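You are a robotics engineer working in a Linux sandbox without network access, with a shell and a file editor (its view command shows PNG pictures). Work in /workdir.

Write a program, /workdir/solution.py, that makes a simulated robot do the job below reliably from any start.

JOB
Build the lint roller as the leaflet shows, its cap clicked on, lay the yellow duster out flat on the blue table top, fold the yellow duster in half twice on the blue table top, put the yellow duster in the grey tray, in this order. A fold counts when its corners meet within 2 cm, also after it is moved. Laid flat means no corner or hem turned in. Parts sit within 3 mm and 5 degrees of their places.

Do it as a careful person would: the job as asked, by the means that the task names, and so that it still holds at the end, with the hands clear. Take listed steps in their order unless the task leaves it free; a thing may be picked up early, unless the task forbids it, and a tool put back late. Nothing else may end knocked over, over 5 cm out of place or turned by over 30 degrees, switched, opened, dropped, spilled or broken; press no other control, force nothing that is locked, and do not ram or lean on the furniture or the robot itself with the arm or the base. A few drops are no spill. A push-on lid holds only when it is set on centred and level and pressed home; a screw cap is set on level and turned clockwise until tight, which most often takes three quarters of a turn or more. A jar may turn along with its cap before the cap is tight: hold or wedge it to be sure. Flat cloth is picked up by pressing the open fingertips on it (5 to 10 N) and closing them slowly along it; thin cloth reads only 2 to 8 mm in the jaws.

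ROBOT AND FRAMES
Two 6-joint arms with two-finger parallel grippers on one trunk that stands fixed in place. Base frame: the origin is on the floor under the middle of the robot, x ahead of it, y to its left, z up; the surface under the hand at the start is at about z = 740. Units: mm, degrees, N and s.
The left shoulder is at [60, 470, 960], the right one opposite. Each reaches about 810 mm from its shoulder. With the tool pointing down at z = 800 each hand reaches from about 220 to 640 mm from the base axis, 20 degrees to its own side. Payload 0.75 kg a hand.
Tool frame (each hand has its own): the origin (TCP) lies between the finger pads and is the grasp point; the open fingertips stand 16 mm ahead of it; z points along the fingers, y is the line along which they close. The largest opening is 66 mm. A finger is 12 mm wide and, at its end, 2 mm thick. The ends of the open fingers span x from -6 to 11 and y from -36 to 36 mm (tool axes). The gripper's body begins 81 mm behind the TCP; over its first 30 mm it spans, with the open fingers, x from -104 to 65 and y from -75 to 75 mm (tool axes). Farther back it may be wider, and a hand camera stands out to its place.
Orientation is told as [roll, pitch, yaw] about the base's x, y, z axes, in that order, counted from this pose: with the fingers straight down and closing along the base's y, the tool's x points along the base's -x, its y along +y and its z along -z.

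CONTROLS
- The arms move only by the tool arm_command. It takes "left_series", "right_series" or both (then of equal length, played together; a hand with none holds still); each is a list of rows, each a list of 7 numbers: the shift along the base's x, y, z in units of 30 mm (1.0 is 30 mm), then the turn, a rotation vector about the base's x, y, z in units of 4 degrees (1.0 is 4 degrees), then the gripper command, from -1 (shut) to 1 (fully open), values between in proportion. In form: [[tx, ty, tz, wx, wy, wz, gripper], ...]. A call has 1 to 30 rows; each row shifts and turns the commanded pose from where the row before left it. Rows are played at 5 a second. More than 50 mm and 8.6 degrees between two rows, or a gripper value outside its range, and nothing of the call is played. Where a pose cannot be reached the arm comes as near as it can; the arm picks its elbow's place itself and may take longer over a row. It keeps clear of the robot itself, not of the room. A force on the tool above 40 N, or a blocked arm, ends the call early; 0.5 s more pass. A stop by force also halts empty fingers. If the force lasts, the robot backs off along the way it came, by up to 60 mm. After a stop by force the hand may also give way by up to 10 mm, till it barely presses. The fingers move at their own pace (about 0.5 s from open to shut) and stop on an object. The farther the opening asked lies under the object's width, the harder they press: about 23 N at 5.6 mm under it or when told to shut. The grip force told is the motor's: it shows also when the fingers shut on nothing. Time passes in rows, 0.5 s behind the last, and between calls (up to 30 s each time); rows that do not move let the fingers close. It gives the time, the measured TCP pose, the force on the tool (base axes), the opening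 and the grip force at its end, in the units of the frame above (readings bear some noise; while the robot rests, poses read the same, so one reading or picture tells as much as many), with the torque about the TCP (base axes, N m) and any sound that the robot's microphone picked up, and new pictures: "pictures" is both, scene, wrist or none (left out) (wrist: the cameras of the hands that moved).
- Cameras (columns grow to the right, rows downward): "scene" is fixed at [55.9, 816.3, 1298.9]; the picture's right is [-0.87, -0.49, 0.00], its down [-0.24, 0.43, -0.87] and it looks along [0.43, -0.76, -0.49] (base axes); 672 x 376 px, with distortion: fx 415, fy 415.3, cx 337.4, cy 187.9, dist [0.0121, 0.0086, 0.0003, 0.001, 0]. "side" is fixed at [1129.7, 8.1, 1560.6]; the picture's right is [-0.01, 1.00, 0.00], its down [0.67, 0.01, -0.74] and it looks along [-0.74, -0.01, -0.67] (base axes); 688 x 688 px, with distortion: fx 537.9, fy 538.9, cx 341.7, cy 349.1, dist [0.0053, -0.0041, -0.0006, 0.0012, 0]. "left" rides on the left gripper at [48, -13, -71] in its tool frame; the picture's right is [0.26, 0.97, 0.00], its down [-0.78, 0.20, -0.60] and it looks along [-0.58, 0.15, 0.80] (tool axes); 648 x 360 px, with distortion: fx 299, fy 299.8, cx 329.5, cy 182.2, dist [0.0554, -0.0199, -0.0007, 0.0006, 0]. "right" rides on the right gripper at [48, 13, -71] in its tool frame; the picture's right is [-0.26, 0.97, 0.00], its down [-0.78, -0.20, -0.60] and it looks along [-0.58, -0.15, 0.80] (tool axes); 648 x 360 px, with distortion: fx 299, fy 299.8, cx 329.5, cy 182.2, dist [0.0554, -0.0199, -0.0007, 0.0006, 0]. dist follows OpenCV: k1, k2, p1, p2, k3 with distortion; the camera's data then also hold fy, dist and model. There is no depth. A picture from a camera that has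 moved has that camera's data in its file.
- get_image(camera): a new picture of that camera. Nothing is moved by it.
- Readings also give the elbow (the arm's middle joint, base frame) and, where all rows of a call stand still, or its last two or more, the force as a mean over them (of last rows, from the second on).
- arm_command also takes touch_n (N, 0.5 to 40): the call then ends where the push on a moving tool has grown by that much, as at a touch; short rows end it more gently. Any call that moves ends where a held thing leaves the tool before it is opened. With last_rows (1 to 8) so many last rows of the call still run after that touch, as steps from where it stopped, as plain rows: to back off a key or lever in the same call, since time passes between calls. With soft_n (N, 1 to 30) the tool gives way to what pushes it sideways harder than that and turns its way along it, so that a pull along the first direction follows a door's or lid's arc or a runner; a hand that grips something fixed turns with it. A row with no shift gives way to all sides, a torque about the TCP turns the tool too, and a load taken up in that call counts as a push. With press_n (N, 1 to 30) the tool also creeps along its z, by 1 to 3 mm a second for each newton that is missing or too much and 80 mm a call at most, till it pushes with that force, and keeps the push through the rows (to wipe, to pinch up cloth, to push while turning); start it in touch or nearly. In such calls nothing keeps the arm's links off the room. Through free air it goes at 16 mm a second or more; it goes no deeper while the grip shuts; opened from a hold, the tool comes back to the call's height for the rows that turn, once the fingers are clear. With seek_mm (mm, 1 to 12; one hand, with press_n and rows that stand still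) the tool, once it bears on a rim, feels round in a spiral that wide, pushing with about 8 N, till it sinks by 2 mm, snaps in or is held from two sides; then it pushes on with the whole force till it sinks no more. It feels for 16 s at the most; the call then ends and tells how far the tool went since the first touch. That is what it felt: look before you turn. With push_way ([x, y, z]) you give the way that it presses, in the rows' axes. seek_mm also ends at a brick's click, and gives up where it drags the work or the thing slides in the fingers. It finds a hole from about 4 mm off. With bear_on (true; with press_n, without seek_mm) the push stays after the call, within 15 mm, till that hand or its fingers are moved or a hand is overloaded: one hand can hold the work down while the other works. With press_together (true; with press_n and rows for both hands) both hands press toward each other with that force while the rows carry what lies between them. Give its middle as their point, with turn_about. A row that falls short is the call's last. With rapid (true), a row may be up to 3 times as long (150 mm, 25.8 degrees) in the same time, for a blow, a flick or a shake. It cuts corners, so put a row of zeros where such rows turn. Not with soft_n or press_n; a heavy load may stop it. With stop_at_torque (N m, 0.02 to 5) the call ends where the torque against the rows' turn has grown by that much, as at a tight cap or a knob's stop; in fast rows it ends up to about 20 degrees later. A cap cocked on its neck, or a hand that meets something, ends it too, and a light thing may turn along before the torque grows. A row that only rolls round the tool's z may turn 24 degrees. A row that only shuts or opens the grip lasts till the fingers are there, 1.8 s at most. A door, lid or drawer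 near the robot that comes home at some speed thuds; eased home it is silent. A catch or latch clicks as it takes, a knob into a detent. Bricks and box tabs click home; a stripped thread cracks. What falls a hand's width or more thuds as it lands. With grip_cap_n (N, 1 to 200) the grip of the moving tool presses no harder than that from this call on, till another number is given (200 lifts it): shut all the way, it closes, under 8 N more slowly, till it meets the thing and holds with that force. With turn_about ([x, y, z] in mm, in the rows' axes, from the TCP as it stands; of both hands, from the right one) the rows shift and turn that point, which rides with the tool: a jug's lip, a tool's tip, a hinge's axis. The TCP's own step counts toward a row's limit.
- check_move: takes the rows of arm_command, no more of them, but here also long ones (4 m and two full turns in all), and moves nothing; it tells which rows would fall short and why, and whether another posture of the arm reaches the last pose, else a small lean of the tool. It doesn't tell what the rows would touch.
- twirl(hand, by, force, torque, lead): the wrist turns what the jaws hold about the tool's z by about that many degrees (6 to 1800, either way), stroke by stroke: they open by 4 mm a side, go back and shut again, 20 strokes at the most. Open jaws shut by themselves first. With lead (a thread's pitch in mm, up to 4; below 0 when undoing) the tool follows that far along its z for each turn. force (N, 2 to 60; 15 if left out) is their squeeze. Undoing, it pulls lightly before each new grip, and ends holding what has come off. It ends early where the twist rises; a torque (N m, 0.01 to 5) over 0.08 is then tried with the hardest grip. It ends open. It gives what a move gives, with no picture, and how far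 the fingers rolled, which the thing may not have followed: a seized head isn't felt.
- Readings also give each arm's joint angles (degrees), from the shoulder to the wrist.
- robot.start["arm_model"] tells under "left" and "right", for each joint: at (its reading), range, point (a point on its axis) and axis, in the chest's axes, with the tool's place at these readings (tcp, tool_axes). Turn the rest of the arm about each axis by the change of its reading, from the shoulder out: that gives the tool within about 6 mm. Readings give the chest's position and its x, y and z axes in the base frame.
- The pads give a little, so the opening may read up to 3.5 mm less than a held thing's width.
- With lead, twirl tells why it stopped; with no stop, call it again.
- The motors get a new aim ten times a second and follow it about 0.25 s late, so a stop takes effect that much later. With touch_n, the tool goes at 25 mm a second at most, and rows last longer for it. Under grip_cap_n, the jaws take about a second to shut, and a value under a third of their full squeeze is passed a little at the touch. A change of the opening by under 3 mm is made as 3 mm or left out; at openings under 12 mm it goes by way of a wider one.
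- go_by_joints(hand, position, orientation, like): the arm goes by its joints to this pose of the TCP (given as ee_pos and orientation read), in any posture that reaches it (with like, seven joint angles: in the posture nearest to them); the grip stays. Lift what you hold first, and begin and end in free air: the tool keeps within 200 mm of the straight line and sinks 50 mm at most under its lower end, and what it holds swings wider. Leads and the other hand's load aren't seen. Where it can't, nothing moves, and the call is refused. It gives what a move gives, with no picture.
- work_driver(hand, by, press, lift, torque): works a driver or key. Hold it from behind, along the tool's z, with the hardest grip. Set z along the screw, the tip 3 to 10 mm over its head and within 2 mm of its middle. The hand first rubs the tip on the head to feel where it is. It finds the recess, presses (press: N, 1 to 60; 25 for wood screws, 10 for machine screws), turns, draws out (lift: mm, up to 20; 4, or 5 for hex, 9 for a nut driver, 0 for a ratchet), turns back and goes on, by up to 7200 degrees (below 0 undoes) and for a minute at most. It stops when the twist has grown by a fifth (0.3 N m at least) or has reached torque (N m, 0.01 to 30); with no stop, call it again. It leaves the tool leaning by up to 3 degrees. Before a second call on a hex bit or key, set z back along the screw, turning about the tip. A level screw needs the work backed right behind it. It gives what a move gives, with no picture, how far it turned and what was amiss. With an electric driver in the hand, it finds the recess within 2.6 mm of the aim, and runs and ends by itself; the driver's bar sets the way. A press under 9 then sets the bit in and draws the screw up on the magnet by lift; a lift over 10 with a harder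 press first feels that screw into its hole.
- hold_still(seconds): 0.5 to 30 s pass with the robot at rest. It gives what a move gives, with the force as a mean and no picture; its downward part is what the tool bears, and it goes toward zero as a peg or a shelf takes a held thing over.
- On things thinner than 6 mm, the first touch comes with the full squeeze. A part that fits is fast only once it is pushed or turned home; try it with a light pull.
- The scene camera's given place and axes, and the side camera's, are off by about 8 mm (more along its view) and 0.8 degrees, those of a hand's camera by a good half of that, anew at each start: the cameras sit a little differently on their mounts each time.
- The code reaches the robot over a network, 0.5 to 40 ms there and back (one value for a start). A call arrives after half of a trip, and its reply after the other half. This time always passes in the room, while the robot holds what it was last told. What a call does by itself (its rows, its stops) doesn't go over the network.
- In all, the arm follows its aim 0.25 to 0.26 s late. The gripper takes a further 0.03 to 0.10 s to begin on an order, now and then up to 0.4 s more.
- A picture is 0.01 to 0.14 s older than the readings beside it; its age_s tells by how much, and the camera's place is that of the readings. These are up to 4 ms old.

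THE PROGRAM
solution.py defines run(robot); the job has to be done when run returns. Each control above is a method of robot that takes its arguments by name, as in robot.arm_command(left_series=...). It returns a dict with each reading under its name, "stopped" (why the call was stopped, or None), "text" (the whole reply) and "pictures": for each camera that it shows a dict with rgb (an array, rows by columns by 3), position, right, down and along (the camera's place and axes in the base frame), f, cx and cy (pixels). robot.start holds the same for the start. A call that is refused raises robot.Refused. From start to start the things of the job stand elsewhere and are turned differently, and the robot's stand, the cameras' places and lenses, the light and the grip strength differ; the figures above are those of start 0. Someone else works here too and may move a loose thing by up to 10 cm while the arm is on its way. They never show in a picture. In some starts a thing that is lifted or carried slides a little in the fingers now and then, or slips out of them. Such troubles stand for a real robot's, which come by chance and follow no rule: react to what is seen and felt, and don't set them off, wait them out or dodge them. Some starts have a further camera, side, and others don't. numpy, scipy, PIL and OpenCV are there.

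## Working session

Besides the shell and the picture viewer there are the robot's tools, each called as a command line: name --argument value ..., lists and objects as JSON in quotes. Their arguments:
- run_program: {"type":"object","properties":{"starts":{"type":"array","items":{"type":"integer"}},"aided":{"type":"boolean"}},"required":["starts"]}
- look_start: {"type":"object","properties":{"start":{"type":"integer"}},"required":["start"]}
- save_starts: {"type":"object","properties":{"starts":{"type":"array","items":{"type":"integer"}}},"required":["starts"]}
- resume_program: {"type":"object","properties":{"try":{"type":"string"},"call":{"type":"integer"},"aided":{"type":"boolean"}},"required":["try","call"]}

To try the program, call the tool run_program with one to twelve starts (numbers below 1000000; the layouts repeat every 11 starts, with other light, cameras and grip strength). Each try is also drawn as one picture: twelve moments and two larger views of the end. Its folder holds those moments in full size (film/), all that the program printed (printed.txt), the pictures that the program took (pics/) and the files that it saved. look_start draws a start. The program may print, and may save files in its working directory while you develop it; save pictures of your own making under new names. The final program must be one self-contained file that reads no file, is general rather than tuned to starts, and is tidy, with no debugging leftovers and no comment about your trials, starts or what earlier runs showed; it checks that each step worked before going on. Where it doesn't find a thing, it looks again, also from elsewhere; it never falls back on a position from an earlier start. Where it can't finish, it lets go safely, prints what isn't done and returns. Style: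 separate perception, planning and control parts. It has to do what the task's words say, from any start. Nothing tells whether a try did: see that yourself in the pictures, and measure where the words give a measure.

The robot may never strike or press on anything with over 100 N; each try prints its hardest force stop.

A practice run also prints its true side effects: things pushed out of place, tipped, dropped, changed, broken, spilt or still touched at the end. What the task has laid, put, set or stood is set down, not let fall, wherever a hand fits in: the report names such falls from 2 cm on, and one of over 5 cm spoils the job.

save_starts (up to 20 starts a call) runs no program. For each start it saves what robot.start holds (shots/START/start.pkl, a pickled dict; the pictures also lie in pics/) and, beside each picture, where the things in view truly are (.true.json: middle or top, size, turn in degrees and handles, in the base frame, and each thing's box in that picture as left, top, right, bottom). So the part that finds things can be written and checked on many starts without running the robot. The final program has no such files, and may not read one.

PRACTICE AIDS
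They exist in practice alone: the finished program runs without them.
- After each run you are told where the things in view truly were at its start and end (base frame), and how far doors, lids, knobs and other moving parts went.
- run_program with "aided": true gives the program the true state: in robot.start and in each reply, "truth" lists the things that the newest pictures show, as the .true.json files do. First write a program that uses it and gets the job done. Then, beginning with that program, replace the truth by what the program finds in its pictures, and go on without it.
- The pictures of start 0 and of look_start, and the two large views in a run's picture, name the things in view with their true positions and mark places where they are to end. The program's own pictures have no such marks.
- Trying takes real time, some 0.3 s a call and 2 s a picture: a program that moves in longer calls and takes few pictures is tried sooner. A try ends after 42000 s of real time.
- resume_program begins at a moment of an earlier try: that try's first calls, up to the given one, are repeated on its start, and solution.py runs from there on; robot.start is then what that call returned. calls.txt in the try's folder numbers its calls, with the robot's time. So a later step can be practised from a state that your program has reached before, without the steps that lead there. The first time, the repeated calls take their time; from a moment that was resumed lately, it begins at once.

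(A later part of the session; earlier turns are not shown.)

```bash
cd /workdir && cat src/i_duster.py
```

```text
# ======================================================================================
# The job: handling the duster
# ======================================================================================

PRESS = {"press_n": 8, "push_way": [0.0, 0.0, -1.0]}
FIRM_PRESS = {**PRESS, "press_n": 14}
# While they press, the fingertips creep away from the shoulder by about this much.
CREEP = 3.5
# What the jaws read on a pleat lies below this for one layer of cloth, and above it for two.
ONE_LAYER = 3.1


def stop(x, y, z, azimuth=0.0, lean=0.0):
    return Pose(np.array([x, y, z], float), tool_axes(azimuth, lean))


def gaze(rig, hand, targets, distance, azimuth):
    """Views of those points of the table that the hand can look at."""
    views = []
    for target in targets:
        pose = plan_gaze(rig.scene, rig.arms[hand], target, distance, azimuth)
        if pose is None: note('no gaze',hand,target) #D
        if pose is not None:
            rig.travel(hand, pose, opening=OPEN)
            views.append(rig.look(hand))
            views[-1].mask(rig.scene.blocks())
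    return views


def look_over(rig, hand, targets, azimuth, z=CLOTH_Z):
    """The duster's silhouette, from views of the targets or else of the whole table."""
    views = gaze(rig, hand, targets, 400, azimuth)
    cloth = Silhouette(views, *CLOTH_AREA, 2.0, z)
    if cloth.area < 3000:
        views += gaze(rig, hand, [(x, -SIDES[hand] * y) for y in (0, 350) for x in (260, 400, 540)], 400, azimuth)
        cloth = Silhouette(views, *CLOTH_AREA, 2.0, z)
    show(cloth,'over') #D
    if cloth.area < 3000:
        raise Setback("the duster isn't in sight")
    return cloth


def holds_cloth(rig, hand):
    return rig.openings[hand] == SHUT and rig.width(hand) > 0.8


def check_hold(rig, hands=HANDS):
    if not all(holds_cloth(rig, hand) for hand in hands):
        note('LOST',[rig.width(h) for h in hands]) #D
        raise Setback("the duster has slipped out of the fingers")


def line_between(rig):
    return line_through({hand: rig.tips(hand) for hand in HANDS})


def touch_down(rig, poses, rise=8):
    """Bring the open fingertips from just above down on the cloth; from the given rise on, they feel their way."""
    poses = {hand: pose.shifted(at_height(-CREEP * toward(rig.arms[hand].outward(pose.p)), rise))
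             for hand, pose in poses.items()}
    for more in (16, 4):
        rig.move_all({hand: pose.shifted(more * UP) for hand, pose in poses.items()}, 8, rest=0)
    for hand, pose in poses.items():
        rig.settle(hand, pose, 1.5, 3)
    rig.grip(poses, PINCH_OPENING, 8 + rise // 4, grip_cap_n=200, **PRESS)


def level(rig, hands):
    """Roll the pressing hands until both their fingertips bear: one that only touches moves just the top layer."""
    rig.grip(hands, None, 4, **FIRM_PRESS)
    steps, paths = dict.fromkeys(hands, 0.0), {}
    log={h:[] for h in hands} #D
    for _ in range(12):
        for hand in hands:
            axis = unit(np.cross(rig.pose(hand).R[:, 1], UP))
            torque, last = rig.torque(hand) @ axis, steps[hand]
            log[hand].append(f'{np.degrees(np.arcsin(rig.pose(hand).R[2,1])):.1f}:{torque*100:.0f}') #D
            paths[hand] = []
            if abs(torque) > (0.12 if abs(last) != 0.2 else 0.25):
                steps[hand] = np.sign(torque) * (max(abs(last) / 2, 0.2) if last * torque < 0 else abs(last) or 0.8)
                paths[hand] = [tips_at(rig.tips(hand), rot(steps[hand] * axis) @ rig.pose(hand).R)]
        if not any(paths.values()):
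            break
        rig.play(paths, 2, **FIRM_PRESS)
    note('level',{h:' '.join(l) for h,l in log.items()}) #D


def gather(rig, hands, shift=(0, 0), press=PRESS):
    """Close the pressing fingertips along the cloth, while the hands shift."""
    shares = np.linspace(0, 1, 13)[1:]
    paths = {hand: [rig.pose(hand).shifted(share * at_height(shift, 0)) for share in shares] for hand in hands}
    if rig.play(paths, 0, (PINCH_OPENING, SHUT), **press):
        rig.grip(hands, (min(map(rig.width, hands)), SHUT), 4, **press)
    rig.grip(hands, SHUT)


def unload(rig, hands):
    """Take the press off the fingertips, which leaves them just above the table."""
    rig.move_all({hand: rig.pose(hand).shifted(20 * UP) for hand in hands}, 7, rest=0)


def pinch(rig, hand, pose):
    """Pinch up a pleat of cloth. Returns whether the fingers hold it."""
    rig.travel(hand, pose.shifted(45 * UP), opening=PINCH_OPENING)
    touch_down(rig, {hand: pose})
    a=rig.pose(hand); f=rig.force(hand)[2] #D
    gather(rig, [hand])
    rig.shift(hand, 28 * UP, pace=8)
    note('pinch',hand,pose.to_world(TIPS)[:2],'az',round(wrap(heading(pose.R[:,1])-90)),'lean',round(lean_of(pose)),a.p-pose.p,'F',f,'w',rig.width(hand)) #D
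    return holds_cloth(rig, hand)


def take_tip(rig, hand, tip, way, azimuths=None):
    """Look closely at a tip of the duster that points a given way, and pinch it."""
    arm = rig.arms[hand]
    outward = arm.outward(tip)
    for attempt in range(3):
        targets = [tip - 20 * way + ahead * toward(outward) for ahead in (-35, 35)]
        near = Silhouette(gaze(rig, hand, targets, 240, outward), tip - 120, tip + 120, 1.0)
        rim = near.rim[near.sure & (norm(near.rim - tip) < 60)]
        if not len(rim):
            show(near,'nothing') #D
            break
        tip = rim[(rim @ way).argmax()]
        pose = plan_pinch(rig.scene, arm, near, tip - 10 * attempt * way,
                          outward + np.arange(-110, 111, 10) if azimuths is None else azimuths)
        show(near,'near',[tip]+([] if pose is None else [pose.to_world(TIPS+[0,y,0])[:2] for y in (-23,23)])) #D
        if pose is None:
            break
        if pinch(rig, hand, pose):
            return
    note('take_tip failed',hand) #D
    raise Setback("a tip of the duster can't be pinched")


def release(rig, hands, opening=PINCH_OPENING):
    """Open the fingers slowly and draw them off the cloth."""
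    rig.grip(hands, (SHUT, opening), 1 + int(opening / 6.5))
    rig.move_all({hand: backed_off(rig.pose(hand), 80) for hand in hands}, 12)


def bring_to_height(rig, hands, height):
    rig.lead({hand: [Pose(at_height(rig.tips(hand), TABLE_Z + height), rig.pose(hand).R)] for hand in hands}, 15)


def clear_hands(rig):
    """Set down what the hands still hold of the duster, and take them out of the way."""
    holding_hands = [hand for hand in HANDS if holds_cloth(rig, hand)]
    if holding_hands:
        bring_to_height(rig, holding_hands, 45)
        release(rig, holding_hands)
    park(rig, sorted(HANDS, key=lambda hand: -rig.tips(hand)[2]))


def tauten(rig, most):
    """Move the hands apart until the cloth pulls at them. Returns the span at which it is just straight."""
    pulls = []
    while line_between(rig).span < most:
        along = at_height(toward(line_between(rig).angle), 0)
        rig.play({hand: [rig.pose(hand).shifted(4 * side * along)] for hand, side in SIDES.items()}, 0)
        check_hold(rig)
        pulls.append((rig.force("right") - rig.force("left")) @ along / 2)
        if len(pulls) > 2 and pulls[-1] > min(pulls[1:]) + 3 or len(pulls) > 60:
            break
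    note('  pulls',round(line_between(rig).span),np.array(pulls[-12:])) #D
    return line_between(rig).span - 6


# ======================================================================================
# The job: spreading the duster
# ======================================================================================

class Spreading:
    """Brings the duster from a heap to lie flat.

    The tail of a cloth that was hung up and then drawn out along the table is one of its corners,
    and the hem across from one that is held straight hangs free. So each grip leads to a better one.
    """

    def __init__(self, rig):
        self.rig = rig
        self.near, self.middle = plan_ground(rig.scene)
        self.by_hem = False

    def both(self, *places):
        """Lead both hands through places: how far from the near side, at which height, how far apart."""
        def stop_for(side, x, z, span):
            turn, lean = (90, leans_apart(span)[0]) if self.by_hem else (25, 0)
            return stop(self.near + x, self.middle + side * span / 2, TABLE_Z + z, -side * turn, lean)

        places = np.vstack([places[:1]] + [np.linspace(a, b, 4)[1:] for a, b in zip(places, places[1:])])
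        stops = {hand: [stop_for(side, *place) for place in places] for hand, side in SIDES.items()}
        stops["left"] = [given_room(self.rig.scene, self.rig.arms["left"], place, np.array([0, -1, 0]))
                         for place in stops["left"]]
        self.rig.lead(stops)
        check_hold(self.rig)

    def hang_up(self):
        """Lift the duster clear of the table and straighten it between the hands. Returns their span."""
        rig, span = self.rig, np.clip(line_between(self.rig).span - 15, 210, 290 if self.by_hem else 230)
        bring_to_height(rig, HANDS, 140)
        self.both((150, 280, span), (150, 390, span))
        span=tauten(rig, 375); duster(rig,tag=f'taut {span:.0f}'); return span #D
        return tauten(rig, 375)

    def look(self, *aheads):
        return look_over(self.rig, "right", [(self.near + ahead, self.middle - 20) for ahead in aheads], 15)

    def take_heap(self):
        """Take the duster by the right hand at the first of its tips that can be pinched."""
        for turn in (0, 60, -60, 130, -130):
            heap = self.look(70, 210, 350)
            way = toward(self.rig.arms["right"].outward(heap.centre()) + 180 + turn)
            try:
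                return take_tip(self.rig, "right", heap.tip(way), way)
            except Setback:
                continue
        raise Setback("the duster can't be picked up")

    def draw_out(self):
        """Draw the duster out to the right by the right hand, and give its tail to the left hand."""
        rig, x, y = self.rig, self.near + 110, max(self.middle, -90)
        bring_to_height(rig, ["right"], 210)
        rig.lead({"right": [stop(x, y, 1130, 50), stop(x, y + 90, 1240, 55)]}, 35, rest=4)
        duster(rig,tag='hang') #D
        rig.lead({"right": [stop(x, y + 150, 1205, 55), stop(x, y + 60, 1060, 50), stop(x, y - 100, 920, 45),
                            stop(x, y - 270, 830, 45)]})
        duster(rig,tag='drawn') #D
        check_hold(rig, ["right"])
        strip = look_over(rig, "left", [(x, y + 160), (x, y + 20)], -80)
        hold = rig.tips("right")[:2]
        tail = strip.rim[norm(strip.rim - hold).argmax()]
        take_tip(rig, "left", tail, unit(tail - hold))

    def take_tail(self, span):
        """Draw the duster out toward the robot and give its tail to the right hand."""
        slack = np.clip(span - 60, 220, 280)
        self.both((350, 375, span), (320, 290, span), (195, 135, span), (90, 60, slack), (34, 18, slack))
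        duster(self.rig,tag='toward') #D
        release(self.rig, ["right"])
        take_tip(self.rig, "right", self.look(170, 310).tip(toward(-10)), toward(-10))
        self.by_hem = False

    def lay_free_hem(self, span):
        """Lay the lower part of the duster out on the near side, and let go of it."""
        self.both((-5, 355, span), (10, 335, span), (110, 295, span), (190, 262, span), (290, 165, span),
                  (280, 100, 250), (260, 22, 250))
        duster(self.rig,tag='away') #D
        release(self.rig, HANDS)
        park(self.rig, ["left"])

    def take_hem(self, cloth):
        """Take the duster's two near corners."""
        tips = {hand: cloth.tip(toward(180 - 45 * side)) for hand, side in SIDES.items()}
        line = line_through(tips)
        note('hem',*tips.values(),round(line.span)) #D
        if line.span < 200:
            raise Setback("the duster's hem doesn't lie open")
        for hand in HANDS[::-1]:
            take_tip(self.rig, hand, tips[hand], toward(line.angle + 90 - 45 * SIDES[hand]),
                     line.inward(hand) + (np.arange(-30, 31, 10) if line.span < 300 else np.zeros(1)))
        self.by_hem = True

    def lay_flat(self, span):
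        """Lay the duster out toward the robot, and smooth the pleats out of the corners that were held."""
        rig = self.rig
        self.both((400, 345, span), (392, 322, span), (340, 285, span), (215, 140, span), (120, 58, span), (56, 14, span))
        duster(rig,tag='laid') #D
        rig.grip(HANDS, SHUT, 8, **PRESS)
        rig.move_all({hand: rig.pose(hand).shifted([-PINCH_OPENING / 2 - 2, 0, 0]) for hand in HANDS}, 2.5,
                     rest=0, opening=(SHUT, PINCH_OPENING + 4), **PRESS)
        rig.move_all({hand: rig.pose(hand).shifted(80 * UP) for hand in HANDS}, 10)
        park(rig, ["left"])

    def is_flat(self, cloth):
        corners = cloth.corners()
        cut, stray = rim_faults(cloth, corners)
        duster(self.rig,tag=f'FLAT? sides {sides_of(corners)} cut {cut:.1f} stray {stray:.1f} area {cloth.area/350**2:.3f}') #D
        return np.abs(sides_of(corners) - CLOTH_SIZE - 3).max() < 13 and cut < 12 and stray < 9

    def run(self):
        """Returns the middle of the flat duster."""
        self.take_heap()
        self.draw_out()
        self.take_tail(self.hang_up())
        fresh = False
        for _ in range(9):
            span = self.hang_up()
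            budget() #D
            if span > 355:
                self.take_tail(span)
                fresh = False
            elif fresh and span > 312 and max(map(self.rig.width, HANDS)) < ONE_LAYER + 0.6:
                self.lay_flat(span)
                cloth = self.look(40, 175, 310)
                if self.is_flat(cloth):
                    return cloth.centre()
                self.take_hem(cloth)
                fresh = False
            else:
                self.lay_free_hem(span)
                self.take_hem(self.look(80, 210))
                fresh = True
        raise Setback("the duster doesn't come to lie flat")
```

```bash
cd /workdir && cat src/e_planning.py
```

```text
# ======================================================================================
# Planning: room to move, routes and grasps
# ======================================================================================

def box_points(*spans, pitch=9.0):
    """Points on the faces of a box."""
    axes = [np.linspace(a, b, int(np.ceil((b - a) / pitch)) + 1) for a, b in spans]
    points = np.stack(np.meshgrid(*axes), -1).reshape(-1, 3)
    return points[np.any((points == points.min(0)) | (points == points.max(0)), 1)]


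GRIPPER_POINTS = np.vstack([box_points(*spans) for spans in GRIPPER_BOXES])


def finger_points(opening):
    rings = [np.stack([block, (block + block[[2, 3, 0, 1, 6, 7, 4, 5]]) / 2]) for block in finger_blocks(opening)]
    return np.vstack([np.linspace(ring[:, :4], ring[:, 4:], 6).reshape(-1, 3) for ring in rings])


def housing_points(arm):
    """The gripper without its fingers, in the tool frame."""
    return np.vstack([GRIPPER_POINTS, box_points((43, 66), (-11, 11), (-95, -73)) + [0, 13 * arm.side, 0]])


def body_points(body):
    return body.pose.to_world([at_height(radius * toward(angle), z)
                               for radius, bottom, top, _ in SHAPES[body.name].prisms
                               for z in np.linspace(bottom, top, int((top - bottom) / 10) + 2)
                               for angle in range(0, 360, 20)])


def distance_to(body, points):
    local = body.pose.to_local(points)
    from_axis, distances = norm(local[:, :2]), []
    for radius, bottom, top, _ in SHAPES[body.name].prisms:
        gaps = np.column_stack([from_axis - radius, np.maximum(bottom - local[:, 2], local[:, 2] - top)])
        distances.append(norm(np.maximum(gaps, 0)) + np.minimum(gaps.max(1), 0))
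    return np.min(distances, 0)


class Scene:
    """What is known to stand on the table, and where the arms are."""

    def __init__(self):
        self.bodies = {}
        self.leaflet = self.tray = self.front = None
        self.arms = {}

    def blocks(self):
        """The corners of convex blocks round the standing parts and the leaflet."""
        blocks = [body_points(body) for body in self.bodies.values()]
        if self.leaflet is not None:
            depth, width, height = LEAFLET_SIZE
            blocks.append(self.leaflet.to_world(np.vstack([
                np.linspace([x, -width / 2, z], [x, width / 2, z], 12) for x, z in ((0, 0), (depth, 0), (depth, height))])))
        return blocks

    def distance(self, points, skip=()):
        """How far each point is from the nearest obstacle other than the table."""
        x, _, z = points.T
        distances = [np.maximum.reduce([x - 177, z - 835, 780 - z])]
        distances += [distance_to(body, points) for name, body in self.bodies.items() if name not in skip]
        if self.leaflet is not None:
            x, y, z = self.leaflet.to_local(points).T
            cos, sin = toward(LEAFLET_LEAN)
            distances.append(np.maximum.reduce([z * sin - x * cos, x - LEAFLET_SIZE[0],
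                                                np.abs(y) - LEAFLET_SIZE[1] / 2, z - LEAFLET_SIZE[2]]))
        if self.tray is not None and "tray" not in skip:
            x, y, z = self.tray.to_local(points).T
            distances.append(np.maximum(np.maximum(np.abs(x), np.abs(y)) - TRAY_SIZE / 2, z))
        return np.min(distances, 0)

    def in_tray(self, points, margin):
        """Whether all points lie within the tray's outline, and by a margin."""
        local = self.tray.to_local([at_height(point, TRAY_RIM) for point in points])
        return np.abs(local).max() < TRAY_SIZE / 2 - margin

    def room(self, arm, pose, points, skip=()):
        """The least room around the arm at a pose; points are the hand's, in the tool frame."""
        elbow, wrist, _ = arm.links(arm.joints(pose))
        points, forearm = pose.to_world(points), np.linspace(elbow, wrist, 12)
        rooms = [self.distance(points, skip).min(), points[:, 2].min() - TABLE_Z + 20,
                 self.distance(forearm, skip).min() - 40]
        for hand, capsules in self.arms.items():
            for a, b, radius in capsules if hand != arm.hand else ():
                rooms += [distance_to_segment(points[::4], a, b).min() - radius,
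                          distance_to_segment(forearm, a, b).min() - radius - 45]
        return min(rooms)


def hand_points(arm, opening, held=None):
    """Points all over the hand and the body that it holds, in the tool frame."""
    return np.vstack([housing_points(arm), finger_points(opening)] + ([body_points(held)] if held else []))


def straight(start, goal, pace=38.0, turn=6.2):
    """The poses along the straight way to a goal, one for each row."""
    step = start.step_to(goal)
    count = int(np.ceil(max(norm(step[:3]) / pace, norm(step[3:]) / turn, 1e-3)))
    return [between(start, goal, share) for share in np.arange(1, count + 1) / count]


def by_joints(arm, start, goal, pace=40.0):
    """The poses along an even turn of all joints to a goal, one for each row."""
    first, last = arm.joints(start), arm.joints(goal)
    fine = [arm.pose(q) for q in np.linspace(first, last, 9)]
    steps = np.array([a.step_to(b) for a, b in zip(fine, fine[1:])])
    count = int(np.ceil(8 * max(norm(steps[:, :3]).max() / pace, norm(steps[:, 3:]).max() / 6.2, 1e-3)))
    return [arm.pose(q) for q in np.linspace(first, last, count + 1)[1:]]


def raised(arm, pose, z):
    """A pose straight above the given one, at the height z or as near to it as the arm gets."""
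    for height in np.arange(z, pose.p[2], -15.0):
        higher = Pose(at_height(pose.p, height), pose.R)
        if arm.leeway(higher) > 0:
            return higher
    return pose


def plan_route(scene, arm, start, goal, points, pace=40.0):
    """The lowest way between two poses that keeps clear of things, or else the clearest one."""
    wanted = min(30, *(scene.room(arm, pose, points) - 3 for pose in (start, goal)))
    best = -np.inf, None
    for z in (0, 860, 920, 980, 1030, 1080, 1130):
        first, last = raised(arm, start, z), raised(arm, goal, z)
        middle = by_joints(arm, first, last, pace)
        path = (straight(start, first, pace) if first is not start else []) + middle
        path += straight(last, goal, pace) if last is not goal else []
        checked = [start] + path
        checked += [between(a, b, 0.5) for a, b in zip(checked, path)]
        room = min(scene.room(arm, pose, points) for pose in checked)
        room = min(room - wanted, *(scene.room(arm, pose, points) - 25 for pose in middle[2:-2]), np.inf)
        if room >= 0:
            return path
        best = max(best, (room, path), key=lambda pair: pair[0])
    return best[1]


# How a part is held: the tool's point that its axis runs through, that point's height on the
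# part, the part's width there, the most that the fingers may press, and the leans to choose from.
Hold = namedtuple("Hold", "point height width squeeze leans")
HOLDS = {
    "ring": Hold((4, 0, 11), 7.5, 32.0, 200, (36, 42, 48)),
    "drum": Hold((2, 0, 4), 36.0, 35.5, 200, (30, 36, 44, 24)),
    "roll": Hold((2, 0, 4), 36.0, 47.0, 6, (33, 38, 45)),
    "cap": Hold((4, 0, 11), 12.0, 21.0, 200, (28, 36, 44, 20)),
    "cover": Hold((2, 0, 6), 40.0, 54.4, 12, (38, 44, 50)),
}
# The heights on the stand at which a part's foot clears everything, meets its guide and is seated,
# what guides it, and the tilt at which a sleeve is hooked over that guide.
Seat = namedtuple("Seat", "clear entry home guide tilt")
SEATS = {
    "ring": Seat(213.4, 213.4, 101.2, "handle", 0),
    "drum": Seat(213.4, 213.4, 113.2, "handle", 0),
    "roll": Seat(213.4, 201.2, 101.2, "drum", 12),
    "cap": Seat(213.4, 213.4, 201.8, "handle", 0),
    "cover": Seat(220.0, 204.5, 101.2, "roll", 0),
}
BACK_OFF = 75.0
HOVER = 25.0


def holding(body, azimuth, lean):
    """The tool's pose that holds an upright part."""
    hold, axes = HOLDS[body.name], tool_axes(azimuth, lean)
    return Pose(body.pose.p + hold.height * UP - axes @ hold.point, axes)


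def carrying(held, place, azimuth):
    """The tool's pose that brings a held body to a place, with the fingers toward the azimuth."""
    axes = TOOL_DOWN @ turn_between(held.pose.R[:, 2], -UP)
    axes = turn_between(UP, place.R[:, 2]) @ rot([0, 0, azimuth + 90 - heading(axes[:, 1])]) @ axes
    return Pose(place.p - axes @ held.pose.p, axes)


def backed_off(pose, by=BACK_OFF):
    return pose.shifted(-by * pose.R[:, 2])


def on_stand(scene, height):
    return scene.bodies["stand"].pose.nudged([0, 0, height, 0, 0, 0])


def rate(scene, arm, poses, touched):
    """How well a row of poses suits the open hand, apart from the things it works on; below zero it doesn't."""
    leeway = min(arm.leeway(pose) for pose in poses)
    if leeway < 0:
        return leeway - 100
    points = hand_points(arm, OPEN)
    room = min(scene.room(arm, pose, points, touched) for pose in poses) - 4
    if room < 0:
        return room
    return 18 + min(room, 16) + 0.3 * min(leeway, 15) - 0.1 * abs(arm.joints(poses[0])[5])


def plan_placing(scene, arm, held):
    """The rating of the best azimuth at which to lower a held part onto the stand, and that azimuth."""
    seat, options = SEATS[held.name], []
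    built = ("stand", *PARTS[:PARTS.index(held.name)])
    for azimuth in range(-70, 31, 10):
        first, last = (carrying(held, on_stand(scene, height), azimuth) for height in (seat.clear + HOVER, seat.home))
        rating = rate(scene, arm, [last, backed_off(last), between(first, last, 0.5), first], built)
        options.append((rating - 0.1 * abs(azimuth + 15) * (rating > 0), azimuth))
    return max(options)


def plan_watching(scene, arm, azimuth):
    """A pose from which the other hand's camera sees across a hand that works at the stand toward the azimuth."""
    options, points = [], hand_points(arm, OPEN)
    for across, distance, lean in product(azimuth + np.arange(60, 121, 10), range(170, 330, 30), (45, 35)):
        place = scene.bodies["stand"].pose.p[:2] - distance * toward(across)
        pose = Pose(at_height(place, 980 + 0.02 * distance * (45 - lean)), tool_axes(across, lean))
        lack = min(arm.leeway(pose) - 4, 0) + min(scene.room(arm, pose, points) - 30, 0)
        options.append((10 * lack - abs(across - azimuth - 90) - 0.3 * distance, pose))
    return max(options, key=lambda option: option[0])[1]


def plan_grasp(scene, arm, body):
    """The rating of the best pose in which to take a standing part to the stand, and that pose."""
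    options, leans = [], HOLDS[body.name].leans
    for lean in leans:
        placing, _ = plan_placing(scene, arm, Body(body.name, holding(body, 0, lean).inverse() @ body.pose))
        for azimuth in np.arange(-136, 137, 8) + arm.outward(body.pose.p):
            grasp = holding(body, azimuth, lean)
            poses = [grasp, backed_off(grasp, BACK_OFF / 2), backed_off(grasp), grasp.shifted(70 * UP),
                     grasp.shifted(140 * UP)]
            rating = rate(scene, arm, poses, [body.name]) + 5 * min(placing, 0)
            options.append((rating - 0.3 * abs(lean - leans[0]) * (rating > 0), grasp))
    return max(options, key=lambda option: option[0])


# ======================================================================================
# Planning: looking at, pinching and leading the duster
# ======================================================================================

# The fingers hide most of a hand camera's picture; its clear band lies this far ahead of the tool's z.
BAND = 17
PINCH_OPENING = 44.0
LEANS = (0, 6, -6, 12, -12, 18, -18, 24, -24, 28, 32, 36, 40, 45)
SIDES = {"left": 1, "right": -1}


def plan_gaze(scene, arm, target, distance, azimuth):
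    """A pose whose camera has a point of the table in its clear band, from as straight above as it can."""
    options, points = [], hand_points(arm, OPEN)
    for slant, turn in product(range(0, 61, 5), (0, -25, 25, -50, 50)):
        axes = tool_axes(azimuth + turn, slant - BAND)
        camera = at_height(target, TABLE_Z) - distance * tool_axes(azimuth + turn, slant)[:, 2]
        options.append((slant + 0.6 * abs(turn), Pose(camera - axes @ arm.mount.p, axes)))
    for _, pose in sorted(options, key=lambda option: option[0]):
        if arm.at_ease(pose) and arm.leeway(pose) > 3 and scene.room(arm, pose, points) > 25:
            return pose
    return None


def suits(scene, arm, pose):
    """Whether the hand can come down to a pose on the table with its fingers open for a pinch."""
    skip = ["tray"] if scene.in_tray([pose.to_world(TIPS)], 50) else []
    poses = pose, pose.shifted(40 * UP)
    return (all(arm.at_ease(pose) and arm.leeway(pose) > 3 for pose in poses)
            and all(scene.room(arm, pose, hand_points(arm, PINCH_OPENING), skip) > 6 for pose in poses))


def plan_stance(scene, arm, place, azimuth, leans=LEANS):
    """The tool's pose with the first of the leans at which both fingertips can stand at a place, or None."""
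    poses = (tips_at(at_height(place, TABLE_Z), tool_axes(azimuth, lean)) for lean in leans)
    return next((pose for pose in poses if suits(scene, arm, pose)), None)


def lean_of(pose):
    return np.degrees(np.arccos(np.clip(-pose.R[2, 2], -1, 1)))


def plan_pinch(scene, arm, silhouette, tip, azimuths):
    """The tool's pose that pinches the cloth as near to a tip of it as there is room for, or None.

    Both fingertips are to stand on the cloth; where it is narrow, they may stand astride of it.
    """
    offsets = np.moveaxis(np.mgrid[-70:71:2.0, -70:71:2.0], 0, -1).reshape(-1, 2)
    costs = []
    for azimuth in azimuths:
        feet = np.array([x * toward(azimuth) + y * (PINCH_OPENING / 2 + 1) * toward(azimuth + 90)
                         for y in (0, -1, 1) for x in (-4, 4)])
        depths = silhouette.inside(tip + offsets[:, None] + feet)
        margin, astride = depths.min(1), np.where(depths[:, :2].min(1) > 5, 50, np.inf)
        costs.append(norm(offsets) + np.where(margin < 2, astride, 4 * np.maximum(6 - margin, 0)))
    turns = np.abs(np.subtract.outer(azimuths, azimuths))
    costs = np.array(costs) + 0.03 * np.abs(azimuths - np.mean(azimuths))[:, None]
    best_cost, best = np.inf, None
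    for _ in range(150):
        turn, spot = np.unravel_index(costs.argmin(), costs.shape)
        if costs[turn, spot] >= best_cost:
            break
        pose = plan_stance(scene, arm, tip + offsets[spot], azimuths[turn])
        if pose is not None and costs[turn, spot] + 0.25 * lean_of(pose) < best_cost:
            best_cost, best = costs[turn, spot] + 0.25 * lean_of(pose), pose
        costs[np.ix_(turns[turn] < 15, norm(offsets - offsets[spot]) < 5)] = np.inf
    return best


def within_reach(arm, point, axes):
    """The tool's pose with its tips at a point, tipped outward from the axes no more than the reach asks."""
    side = at_height(toward(arm.outward(point) - 90), 0)
    low, high = 0.0, 85 - lean_of(Pose(point, axes))
    if arm.at_ease(tips_at(point, axes)):
        return tips_at(point, axes)
    for _ in range(9):
        tilt = (low + high) / 2
        low, high = (low, tilt) if arm.at_ease(tips_at(point, rot(tilt * side) @ axes)) else (tilt, high)
    return tips_at(point, rot(high * side) @ axes)


def given_room(scene, arm, stop, way):
    """A stop of the shut fingers, moved along a way by as little as keeps the hand clear of the things on the table."""
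    scene, points = copy(scene), hand_points(arm, 4)
    scene.arms = {}
    return max((stop.shifted(by * way) for by in range(0, 61, 10)),
               key=lambda moved: min(scene.room(arm, within_reach(arm, *moved), points), 18) - 0.05 * norm(moved.p - stop.p))


def plan_lead(arms, starts, stops, pace):
    """Paths on which the hands' tips go in step from stop to stop; a stop is a pose of the tips."""
    fine = {hand: [starts[hand]] for hand in stops}
    lasts = {hand: Pose(starts[hand].to_world(TIPS), starts[hand].R) for hand in stops}
    for goals in zip(*stops.values()):
        goals = dict(zip(stops, goals))
        count = max(len(straight(lasts[hand], goals[hand], 4, 1)) for hand in stops)
        for hand, share in product(stops, np.arange(1, count + 1) / count):
            fine[hand].append(within_reach(arms[hand], *between(lasts[hand], goals[hand], share)))
        lasts = goals
    steps = np.array([[a.step_to(b) for a, b in zip(path, path[1:])] for path in fine.values()])
    rows = np.r_[0, np.cumsum(np.maximum(norm(steps[..., :3]) / pace, norm(steps[..., 3:]) / 5.5).max(0))]
    picked = np.interp(np.linspace(0, rows[-1], int(rows[-1]) + 2)[1:], rows, np.arange(len(rows)))
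    return {hand: [between(path[int(k)], path[int(np.ceil(k))], k % 1) for k in picked] for hand, path in fine.items()}


# The free square of the table: the x of its near side and the y of its middle.
Ground = namedtuple("Ground", "near middle")


def plan_ground(scene):
    """The square beside the tray that leaves the most room to the tray and to the other things."""
    near, first = max(scene.front + 20, 226), scene.tray.p[1] + (TRAY_SIZE + CLOTH_SIZE) / 2
    square = box_points((near, near + CLOTH_SIZE), (-CLOTH_SIZE / 2, CLOTH_SIZE / 2), (CLOTH_Z, CLOTH_Z))

    def crowding(gap):
        others = scene.distance(square + [0, first + gap, 0], ["tray"]).min()
        return (40 - gap) ** 2 + (40 - np.clip(others, 0, 40)) ** 2

    return Ground(near, first + min(range(12, 39, 2), key=crowding))


class Line(namedtuple("Line", "centre angle span")):
    """A level line between the hands: its middle, its heading from the right hand to the left, and its length."""

    def end(self, hand):
        return self.centre + SIDES[hand] * self.span / 2 * toward(self.angle)

    def inward(self, hand):
        return self.angle + 90 * (1 + SIDES[hand])

    def azimuth(self, hand):
        """On a long line both hands face to the right, so that they can turn far; on a short one they face each other."""
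        return self.inward("left" if self.span > 0.8 * CLOTH_SIZE else hand)

    def stops(self, way, steps):
        """For both hands, a stop for each step: a shift along the way and a height over the table."""
        lean = leans_apart(self.span)[0]
        return {hand: [Pose(at_height(self.end(hand) + shift * way, TABLE_Z + height), tool_axes(self.azimuth(hand), lean))
                       for shift, height in steps] for hand in HANDS}


def leans_apart(span):
    """The leans that keep two hands apart that face each other over a span."""
    return [lean for lean in LEANS if toward(lean) @ [115, -112] < span / 2 - 32] or LEANS[-1:]


def line_through(ends):
    left, right = (ends[hand][:2] for hand in HANDS)
    return Line((left + right) / 2, heading(left - right), norm(left - right))


def swing(start, goal, height):
    """The stops on which the hands go level from one line to another, keeping their distance."""
    lines = [Line(*(a + share * (b - a) for a, b in zip(start, goal))) for share in np.linspace(0, 1, 9)[1:]]
    return {hand: [line.stops(toward(0), [(0, height)])[hand][0] for line in lines] for hand in HANDS}


def ramp(length):
    """The steps along which a duster that hangs from its fold is laid down.

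    On the nearly level stretch its hems trail on the table, which turns back any corner that got tucked under.
    """
    return [(-length - 5, 200), (-length, 180), (-0.75 * length, 148), (-63 - 0.2 * length, 138), (0, 25)]


# How far the middle of the folded duster then lies behind the hands.
FOLD_TRAIL = CLOTH_SIZE / 4 - PINCH_OPENING / 2
# The folded duster is carried by a flap of this width along its last fold.
FLAP = 30.0


def ease_of(scene, arms, stops):
    """How well both hands get through their stops: the least of their room and leeway, and their arms' distance."""
    worst = np.inf
    for places in zip(*stops.values()):
        poses = {hand: within_reach(arms[hand], *place) for hand, place in zip(stops, places)}
        scene.arms = {hand: arms[hand].capsules(pose) for hand, pose in poses.items()}
        for (hand, pose), place in zip(poses.items(), places):
            arm, tipped = arms[hand], norm(rotvec(pose.R @ place.R.T))
            worst = min(worst, scene.room(arm, pose, hand_points(arm, 10)[::3]) - 8, 2 * arm.leeway(pose) - 6, 60 - tipped)
    return worst


def plan_laying(scene, arms, span, turns, then):
    """How to lay down a duster that hangs from a fold between the hands, with its near half leading.

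    Gives the fold's last place, the way to it and the ramp's steps; then tells whether the next step can follow.
    """
    scene, ground, options = copy(scene), plan_ground(scene), []
    for turn, length, x, y in product(turns, (260, 230, 200), range(70, 260, 10), range(-120, 121, 15)):
        way, centre = toward(turn + 180), np.array([ground.near + x, ground.middle + y])
        line = Line(centre + FOLD_TRAIL * way, 90 + turn, span)
        cloth = centre + np.array([a * way + b * (span / 2 + 14) * toward(line.angle)
                                   for a in (100 - length, -90, 0, 90) for b in np.linspace(-1, 1, 7)])
        gap = min(scene.distance(np.insert(cloth, 2, CLOTH_Z, 1)).min(), cloth[:, 0].min() - scene.front + 15)
        strain = sum(max(norm(line.end(hand) - back * way - arms[hand].shoulder[:2]) - reach, 0) ** 2
                     for hand in HANDS for back, reach in ((0, 620), (length, 660)))
        if gap > 10:
            options.append((strain / 400 + max(30 - gap, 0) ** 2 / 8 + 0.4 * (260 - length) + 0.3 * abs(turn - turns[0])
                            + 0.03 * norm(centre - [ground.near + 130, -40]), line, way, ramp(length)))
    best, tried = (-np.inf, None), []
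    for _, line, way, steps in sorted(options, key=lambda option: option[0]):
        scene.arms = {}
        if not any(norm(line.centre - old) < 8 for old in tried) and then(scene, line, way):
            ease = ease_of(scene, arms, line.stops(way, steps[1:]))
            best = max(best, (ease, (line, way, steps)), key=lambda pair: pair[0])
            tried.append(line.centre)
        if best[0] > 0 or len(tried) > 60:
            break
    LAST[0]=max(best[0],-999) #D
    return best[1]


def plan_crease(scene, arms, line):
    """The poses in which both hands can pinch the ends of a line, or None."""
    scene, poses = copy(scene), {}
    scene.arms = {}
    for hand in HANDS:
        poses[hand] = plan_stance(scene, arms[hand], line.end(hand), line.azimuth(hand), leans_apart(line.span))
        if poses[hand] is None:
            return None
        scene.arms = {hand: arms[hand].capsules(poses[hand])}
    return poses


def middle_line(centre, side, margin):
    """The line between the hands that pinch a duster along one of its sides, a margin within its edges."""
    return Line(centre, heading(side * np.sign(side[1])), norm(side) - 2 * margin)


def plan_scoop(scene, arm, fold, inward):
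    """The tool's pose with one fingertip on the folded duster and the other, lower, outside its fold; or None."""
    azimuth = heading(inward) - 90
    pose = tips_at(at_height(fold + (FLAP - PINCH_OPENING / 2) * inward, TABLE_Z),
                   rot(7 * at_height(toward(azimuth), 0)) @ tool_axes(azimuth, 0))
    return pose if suits(scene, arm, pose) else None


def plan_trailing(arm, place, way, steps):
    """One hand's stops for steps along a way to a place; the fingers trail as much as the reach asks."""
    azimuth, stops = heading(way) + 90, []
    for shift, height in steps:
        point = at_height(place + shift * way, TABLE_Z + height)
        choices = [rot(tilt * at_height(toward(azimuth), 0)) @ tool_axes(azimuth, 0) for tilt in range(0, 46, 3)]
        stops.append(Pose(point, next((axes for axes in choices if arm.at_ease(tips_at(point, axes))), choices[-1])))
    return stops
```

```bash
cd /workdir && cat src/f_control.py src/d_cloth.py; cat dev/cl.py; cat lay.sh mk.sh; cat dev/x_ff.py
```

```text
# ======================================================================================
# Control
# ======================================================================================

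class Rig:
    """Moves the hands to true poses and takes their pictures.

    Every move starts from where the tool is read to be, so the joints' lag never adds up.
    """

    # How far the command of each joint must turn back before friction lets the joint follow.
    DEAD_BAND = np.array([0.6, 0.9, 0.9, 0.1, 0.1, 0.1])

    def __init__(self, robot):
        self.robot, self.reply = robot, robot.start
        self.arms = {hand: Arm(hand) for hand in HANDS}
        self.openings = {hand: OPEN if self.width(hand) > 60 else SHUT for hand in HANDS}
        self.ways = {hand: np.zeros(6) for hand in HANDS}
        self.held = dict.fromkeys(HANDS)
        self.heard = []
        self.scene = Scene()

    def pose(self, hand):
        return self.arms[hand].corrected(*self.arms[hand].reading(self.reply))

    def tips(self, hand):
        return self.pose(hand).to_world(TIPS)

    def width(self, hand):
        return self.reply[hand + "_grip_width"]

    def force(self, hand):
        return np.array(self.reply.get(hand + "_mean force", self.reply[hand + "_force"]))

    def torque(self, hand):
        return np.array(self.reply[hand + "_ft_torque"])

    def _rows(self, hand, path, count, opening):
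        arm = self.arms[hand]
        angles = [arm.joints(pose) - arm.offsets for pose in [self.pose(hand)] + list(path)]
        told, first_ways, turning = [arm.pose(angles[0])], self.ways[hand], angles[0]
        for q in angles[1:]:
            moved = np.abs(q - turning) > 0.04
            self.ways[hand] = np.where(moved, np.sign(q - turning), self.ways[hand])
            turning = np.where(moved, q, turning)
            told.append(arm.pose(q + (self.ways[hand] - first_ways) * self.DEAD_BAND / 2))
        told += told[-1:] * (count - len(path))
        first, last = np.broadcast_to(self.openings[hand] if opening is None else opening, 2)
        self.openings[hand] = last
        return np.array([np.r_[(b.p - a.p) / 30, rotvec(b.R @ a.R.T) / 4, width / 33 - 1]
                         for a, b, width in zip(told, told[1:], np.linspace(first, last, count))])

    def play(self, paths, rest=1, opening=None, **options):
        """Lead the hands along their paths, one pose a row. Returns why it was stopped, if it was.

        opening is what the fingers go to: one width, or one for the first and one for the last row.
        """
        count = max(map(len, paths.values())) + rest
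        rows = {hand: self._rows(hand, path, count, opening) for hand, path in paths.items()}
        # Rows that are longer than the robot takes are split.
        parts = 1 + int(max(max(norm(r[:, :3]).max() / 1.62, norm(r[:, 3:6]).max() / 2.1) for r in rows.values()))
        rows = {hand: np.repeat(r / np.r_[[parts] * 6, 1], parts, 0).tolist() for hand, r in rows.items()}
        for first in range(0, count * parts, 30):
            series = {hand + "_series": r[first:first + 30] for hand, r in rows.items()}
            self.reply = self.robot.arm_command(**series, **options)
            self.heard.append(str(self.reply.get("heard", "")))
            if self.reply["stopped"]:
                break
        self.scene.arms = {hand: arm.capsules(self.pose(hand)) for hand, arm in self.arms.items()}
        return self.reply["stopped"]

    def move_all(self, goals, pace=40.0, **options):
        return self.play({hand: straight(self.pose(hand), goal, pace) for hand, goal in goals.items()}, **options)

    def move(self, hand, goal, pace=40.0, **options):
        return self.move_all({hand: goal}, pace, **options)

    def shift(self, hand, by, **options):
        return self.move(hand, self.pose(hand).shifted(by), **options)

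    def grip(self, hands, opening, rest=2, **options):
        return self.play(dict.fromkeys(hands, []), rest, opening, **options)

    def travel(self, hand, goal, **options):
        """Go to a pose that may be far off, clear of the things on the table."""
        arm, held = self.arms[hand], self.held[hand]
        points = hand_points(arm, self.width(hand), held)
        path = plan_route(self.scene, arm, self.pose(hand), goal, points, 28.0 if held else 38.0)
        return self.play({hand: path}, **options)

    def lead(self, stops, pace=25.0, **options):
        """Lead the tips of one or both hands in step through their stops."""
        paths = plan_lead(self.arms, {hand: self.pose(hand) for hand in stops}, stops, pace)
        r=self.play(paths, **options) #D
        for h in stops: #D
            if norm(self.tips(h)-stops[h][-1].p)>22: note('SHORT',h,self.tips(h),stops[h][-1].p) #D
        return r #D
        return self.play(paths, **options)

    def settle(self, hand, goal, within=1.0, tries=8):
        """Take up the joints' friction until the tool is at the goal."""
        for _ in range(tries):
            step = self.pose(hand).step_to(goal)
            if norm(step[:3]) < within and norm(step[3:]) < within:
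                return
            self.move(hand, goal, rest=0)

    def look(self, hand, **options):
        """A picture of the hand's camera, once the arm is at rest."""
        self.play({hand: []}, pictures="wrist", **options)
        return View(self.arms[hand], self.reply["pictures"][hand], self.reply)


# ======================================================================================
# Perception: the duster
# ======================================================================================

CLOTH_SIZE = 350.0
CLOTH_Z = TABLE_Z + 1.5
CLOTH_AREA = (150, -660), (790, 440)
# Red lines divide the duster into six strips each way, so one of them runs along its middle.
LINE_SPACING = CLOTH_SIZE / 6


class Silhouette:
    """Where the views show the duster over the table; what any of them shows bare is left out."""

    def __init__(self, views, low, high, pitch, z=CLOTH_Z):
        grid = level_grid(low, high, z, pitch)
        self.low, self.pitch = grid[0, 0, :2], pitch
        cloth, bare = np.zeros((2, *grid.shape[:2]), np.float32)
        for view in views:
            pixels, yellow = view.project(grid), view.colours["yellow"]
            cloth = np.maximum(cloth, view.sample(yellow * view.free, pixels))
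            bare = np.maximum(bare, view.sample((1 - yellow) * view.free * np.maximum(
                view.colours["table"], view.colours["lit"]), pixels))
        mask = cv2.morphologyEx(((cloth > 0.5) & (bare < 0.5)).astype(np.uint8), cv2.MORPH_OPEN, np.ones((2, 2)))
        contours = cv2.findContours(mask, cv2.RETR_EXTERNAL, cv2.CHAIN_APPROX_NONE)[0]
        contour = max(contours, key=cv2.contourArea, default=np.zeros((1, 1, 2), np.int32))
        self.mask = cv2.drawContours(np.zeros_like(mask), [contour], 0, 1, -1)
        self.depth = pitch * (cv2.distanceTransform(self.mask, cv2.DIST_L2, 5) - 0.5)
        self.area = pitch ** 2 * cv2.contourArea(contour)
        columns, rows = contour[:, 0].T
        self.rim = grid[rows, columns, :2]
        # Where the rim has no bare table next to it, the duster may go on out of sight.
        size = 2 * int(np.ceil(5 / pitch)) + 1
        self.sure = cv2.dilate(bare, np.ones((size, size), np.uint8))[rows, columns] > 0.5
        self.views,self.grid=views,grid #D

    def inside(self, points):
        """How far the points lie within the rim."""
        cells = ((points - self.low) / self.pitch).astype(np.float32).reshape(len(points), -1, 2)
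        return cv2.remap(self.depth, cells[..., 1], cells[..., 0], cv2.INTER_LINEAR).reshape(points.shape[:-1])

    def centre(self):
        return self.low + self.pitch * np.argwhere(self.mask).mean(0)

    def tip(self, way):
        """The point of the rim that lies farthest along a direction."""
        return self.rim[(self.rim @ way).argmax()]

    def corners(self):
        """The corners, counterclockwise, of the four straight lines that fit the rim best."""
        corners = cv2.boxPoints(cv2.minAreaRect(self.rim.astype(np.float32))).astype(float)
        corners = corners[np.argsort([heading(corner - corners.mean(0)) for corner in corners])]
        for reach in (25, 10, 5):
            lines = []
            for a, b in zip(corners, np.roll(corners, -1, 0)):
                share = (self.rim - a) @ (b - a) / norm(b - a) ** 2
                points = self.rim[self.sure & (distance_to_segment(self.rim, a, b) < reach) & (np.abs(share - 0.5) < 0.46)]
                points = points if len(points) > 10 else np.array([a, b])
                dx, dy, x, y = cv2.fitLine(points.astype(np.float32), cv2.DIST_HUBER, 1.0, 0.01, 0.01).ravel()
                lines.append([dy, -dx, dx * y - dy * x])
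            meets = np.cross(np.roll(lines, 1, 0), lines)
            if np.abs(meets[:, 2]).min() < 0.5:
                break
            corners = meets[:, :2] / meets[:, 2:]
        return corners


def sides_of(corners):
    return norm(np.roll(corners, -1, 0) - corners)


def rim_faults(silhouette, corners):
    """How far the worst corner is cut off, and how far the rim strays from the sides between the corners."""
    rim = silhouette.rim[silhouette.sure]
    stray = np.min([distance_to_segment(rim, a, b) for a, b in zip(corners, np.roll(corners, -1, 0))], 0)
    return max(norm(rim - corner).min() for corner in corners), np.percentile(stray, 99)


def side_along(corners, direction):
    """The side of a rectangle, as a vector, that points most nearly in a direction."""
    return max(np.roll(corners, -1, 0) - corners, key=lambda side: unit(side) @ direction)


def cloth_pixels(view, place, azimuth, alongs, acrosses):
    """The pixels of a grid on the cloth round a place: rows along the azimuth, columns across it."""
    points = place + alongs[:, None, None] * toward(azimuth) + acrosses[:, None] * toward(azimuth + 90)
    return view.project(np.insert(points, 2, CLOTH_Z, 2))


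def find_edge(view, place, azimuth):
    """How far from a place, along the azimuth, the duster begins; None if that doesn't show."""
    alongs = np.arange(-45, 20, 0.5)
    pixels = cloth_pixels(view, place, azimuth, alongs, np.arange(-12.0, 13))
    steps = view.sample((2 * view.colours["yellow"] - 1) * view.free, pixels).mean(1)
    edge = np.cumsum(steps).argmin()
    return alongs[edge] if steps[:edge].sum() < -5 and steps[edge:].sum() > 10 else None


def line_strength(view, place, azimuth, alongs, acrosses):
    """How clearly a red line runs along the azimuth at each of the offsets across it."""
    redness = np.log((view.smooth[..., 0] + 8) / (view.smooth[..., 1] + 8))
    pixels = [cloth_pixels(view, place, azimuth, alongs, acrosses + side) for side in (0, -5, 5)]
    here, *beside = (view.sample(redness, p) for p in pixels)
    weight = np.min([view.sample(view.colours["yellow"] * view.free, p) for p in pixels], 0)
    ridge = (here - 0.25 * np.min(beside, 0) - 0.75 * np.max(beside, 0)) * weight
    return np.convolve(ridge.sum(0) / np.maximum(weight.sum(0), 6), np.ones(5) / 5, "same")


def find_middle(view, place, azimuth):
    """How far across the azimuth the nearest red line lies from a place on the flat duster, or None."""
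    offsets = np.arange(-26, 26.1, 0.5)
    strength = sum(share * line_strength(view, place, azimuth, np.arange(-6.0, 25), offsets + k * LINE_SPACING)
                   for k, share in ((-1, 0.2), (0, 0.6), (1, 0.2)))
    LAST[0]=strength.max() #D
    return offsets[strength.argmax()] if strength.max() > 0.02 else None


def find_pinched_middle(view, place, azimuth):
    """The same for shut fingers that hide the middle line, as told by its two neighbours."""
    offsets = np.arange(20, 62, 0.5)
    strengths = [line_strength(view, place, azimuth, np.arange(-7.0, 8), side * offsets) for side in (1, -1)]
    LAST[:4]=[s.max() for s in strengths]+[offsets[s.argmax()] for s in strengths] #D
    if min(map(np.max, strengths)) < 0.02:
        return None
    return (offsets[strengths[0].argmax()] - offsets[strengths[1].argmax()]) / 2


def duster(rig,cam='side',tag=''):
    rig.robot.get_image(camera='side' if 'side' in rig.robot.start['pictures'] else 'scene'); t=SPY[0].truth.get('duster')
    if t is None: note(tag); return np.zeros((4,3))
    note(tag,[[int(x) for x in c] for c in t['own_corners']],'open',t['lies_open'],'top',t['top_z'],{k:v for k,v in t.items() if k not in('name','centre','corners','top_z','own_corners','lies_open')} or '')
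    return np.array(t['own_corners'])
def START(): return int(os.getcwd().split('start')[-1])
def show(sil,tag,marks=(),corners=True):
    im=np.zeros((*sil.mask.shape,3),np.float32); w=np.zeros(sil.mask.shape,np.float32)
    for v in sil.views:
        px=v.project(sil.grid); ray=unit(sil.grid-v.camera.p); k=v.sample(v.free.astype(np.float32),px)*ray[...,2]**2
        better=k>w; im[better]=v.sample(v.smooth,px)[better]; w=np.maximum(w,k)
    s=2 if sil.pitch>=1 else 1
    im=cv2.resize((255*(im/255)**0.8).astype(np.uint8),None,fx=s,fy=s,interpolation=cv2.INTER_CUBIC); f=lambda p:tuple(int(round(u)) for u in ((np.asarray(p)[:2]-sil.low)/sil.pitch+.5)[::-1]*s)
    for p,k in zip(sil.rim[::3],sil.sure[::3]): im[f(p)[::-1][0]%im.shape[0],f(p)[::-1][1]%im.shape[1]]=(0,0,255) if k else (255,0,255)
    for p in marks: cv2.circle(im,f(p),3,(255,0,0),-1)
    if corners and 'duster' in SPY[0].truth:
        for p in SPY[0].truth['duster']['own_corners']: cv2.circle(im,f(p),5,(0,255,0),1)
    if sil.pitch>1.5 and sil.area>0:
        c=f(sil.centre()); im=cv2.getRectSubPix(im,(520,520),c)
    cv2.imwrite(f'sil_{SPY[0].n:03d}_{tag}.png',im[::-1,::-1,::-1])
def RUN(): return int(os.getcwd().split('/')[-1].split('_')[0])
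def own(rig):
    rig.robot.get_image(camera='side'); return np.array(SPY[0].truth['duster']['own_corners'])[:,:2]
LIMIT=4200
def budget():
    if time.time()-SPY[0].t0>LIMIT: raise Failure('dev time limit')
def gaps(rig,tag):
    c=duster(rig,tag=tag); note('GAPS',np.sort(norm(c[:,None,:2]-c[None,:,:2])[np.triu_indices(4,1)]).round(),'rel',(c-c.mean(0)).round().astype(int).tolist()); return c
#!/bin/sh
cd /workdir; (echo "VARIANT=$1"; cat ${2:-dev/x_lay.py}) > dev/_v.py; ./mk.sh dev/_v.py
#!/bin/sh
cd /workdir && cat dev/cl.py "$1" > dev/_x.py && python3 build.py dev/_x.py && python3 -c "import ast;ast.parse(open('/workdir/solution.py').read())" && echo built
def main(rig,spy):
    restore(rig,'/workdir/runs/036_start58/ck_flat.pkl')
    globals().update(VARIANT)
    def can_fold(scene, line, way):
        second = middle_line(line.centre - FOLD_TRAIL * way, SECOND_FOLD.width * way, SECOND_FOLD.margin)
        return all(plan_crease(scene, rig.arms, second._replace(centre=second.centre + by * way)) for by in (-8, 8))
    centre, way = fold_once(rig, FIRST_FOLD, own(rig).mean(0), toward(90), can_fold); checkpoint(rig,'fold1'); note(centre,way)
    centre, way = fold_once(rig, SECOND_FOLD, centre, way, lambda *a:True); checkpoint(rig,'fold2'); note(centre,way)
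    gaps(rig,'end')
```

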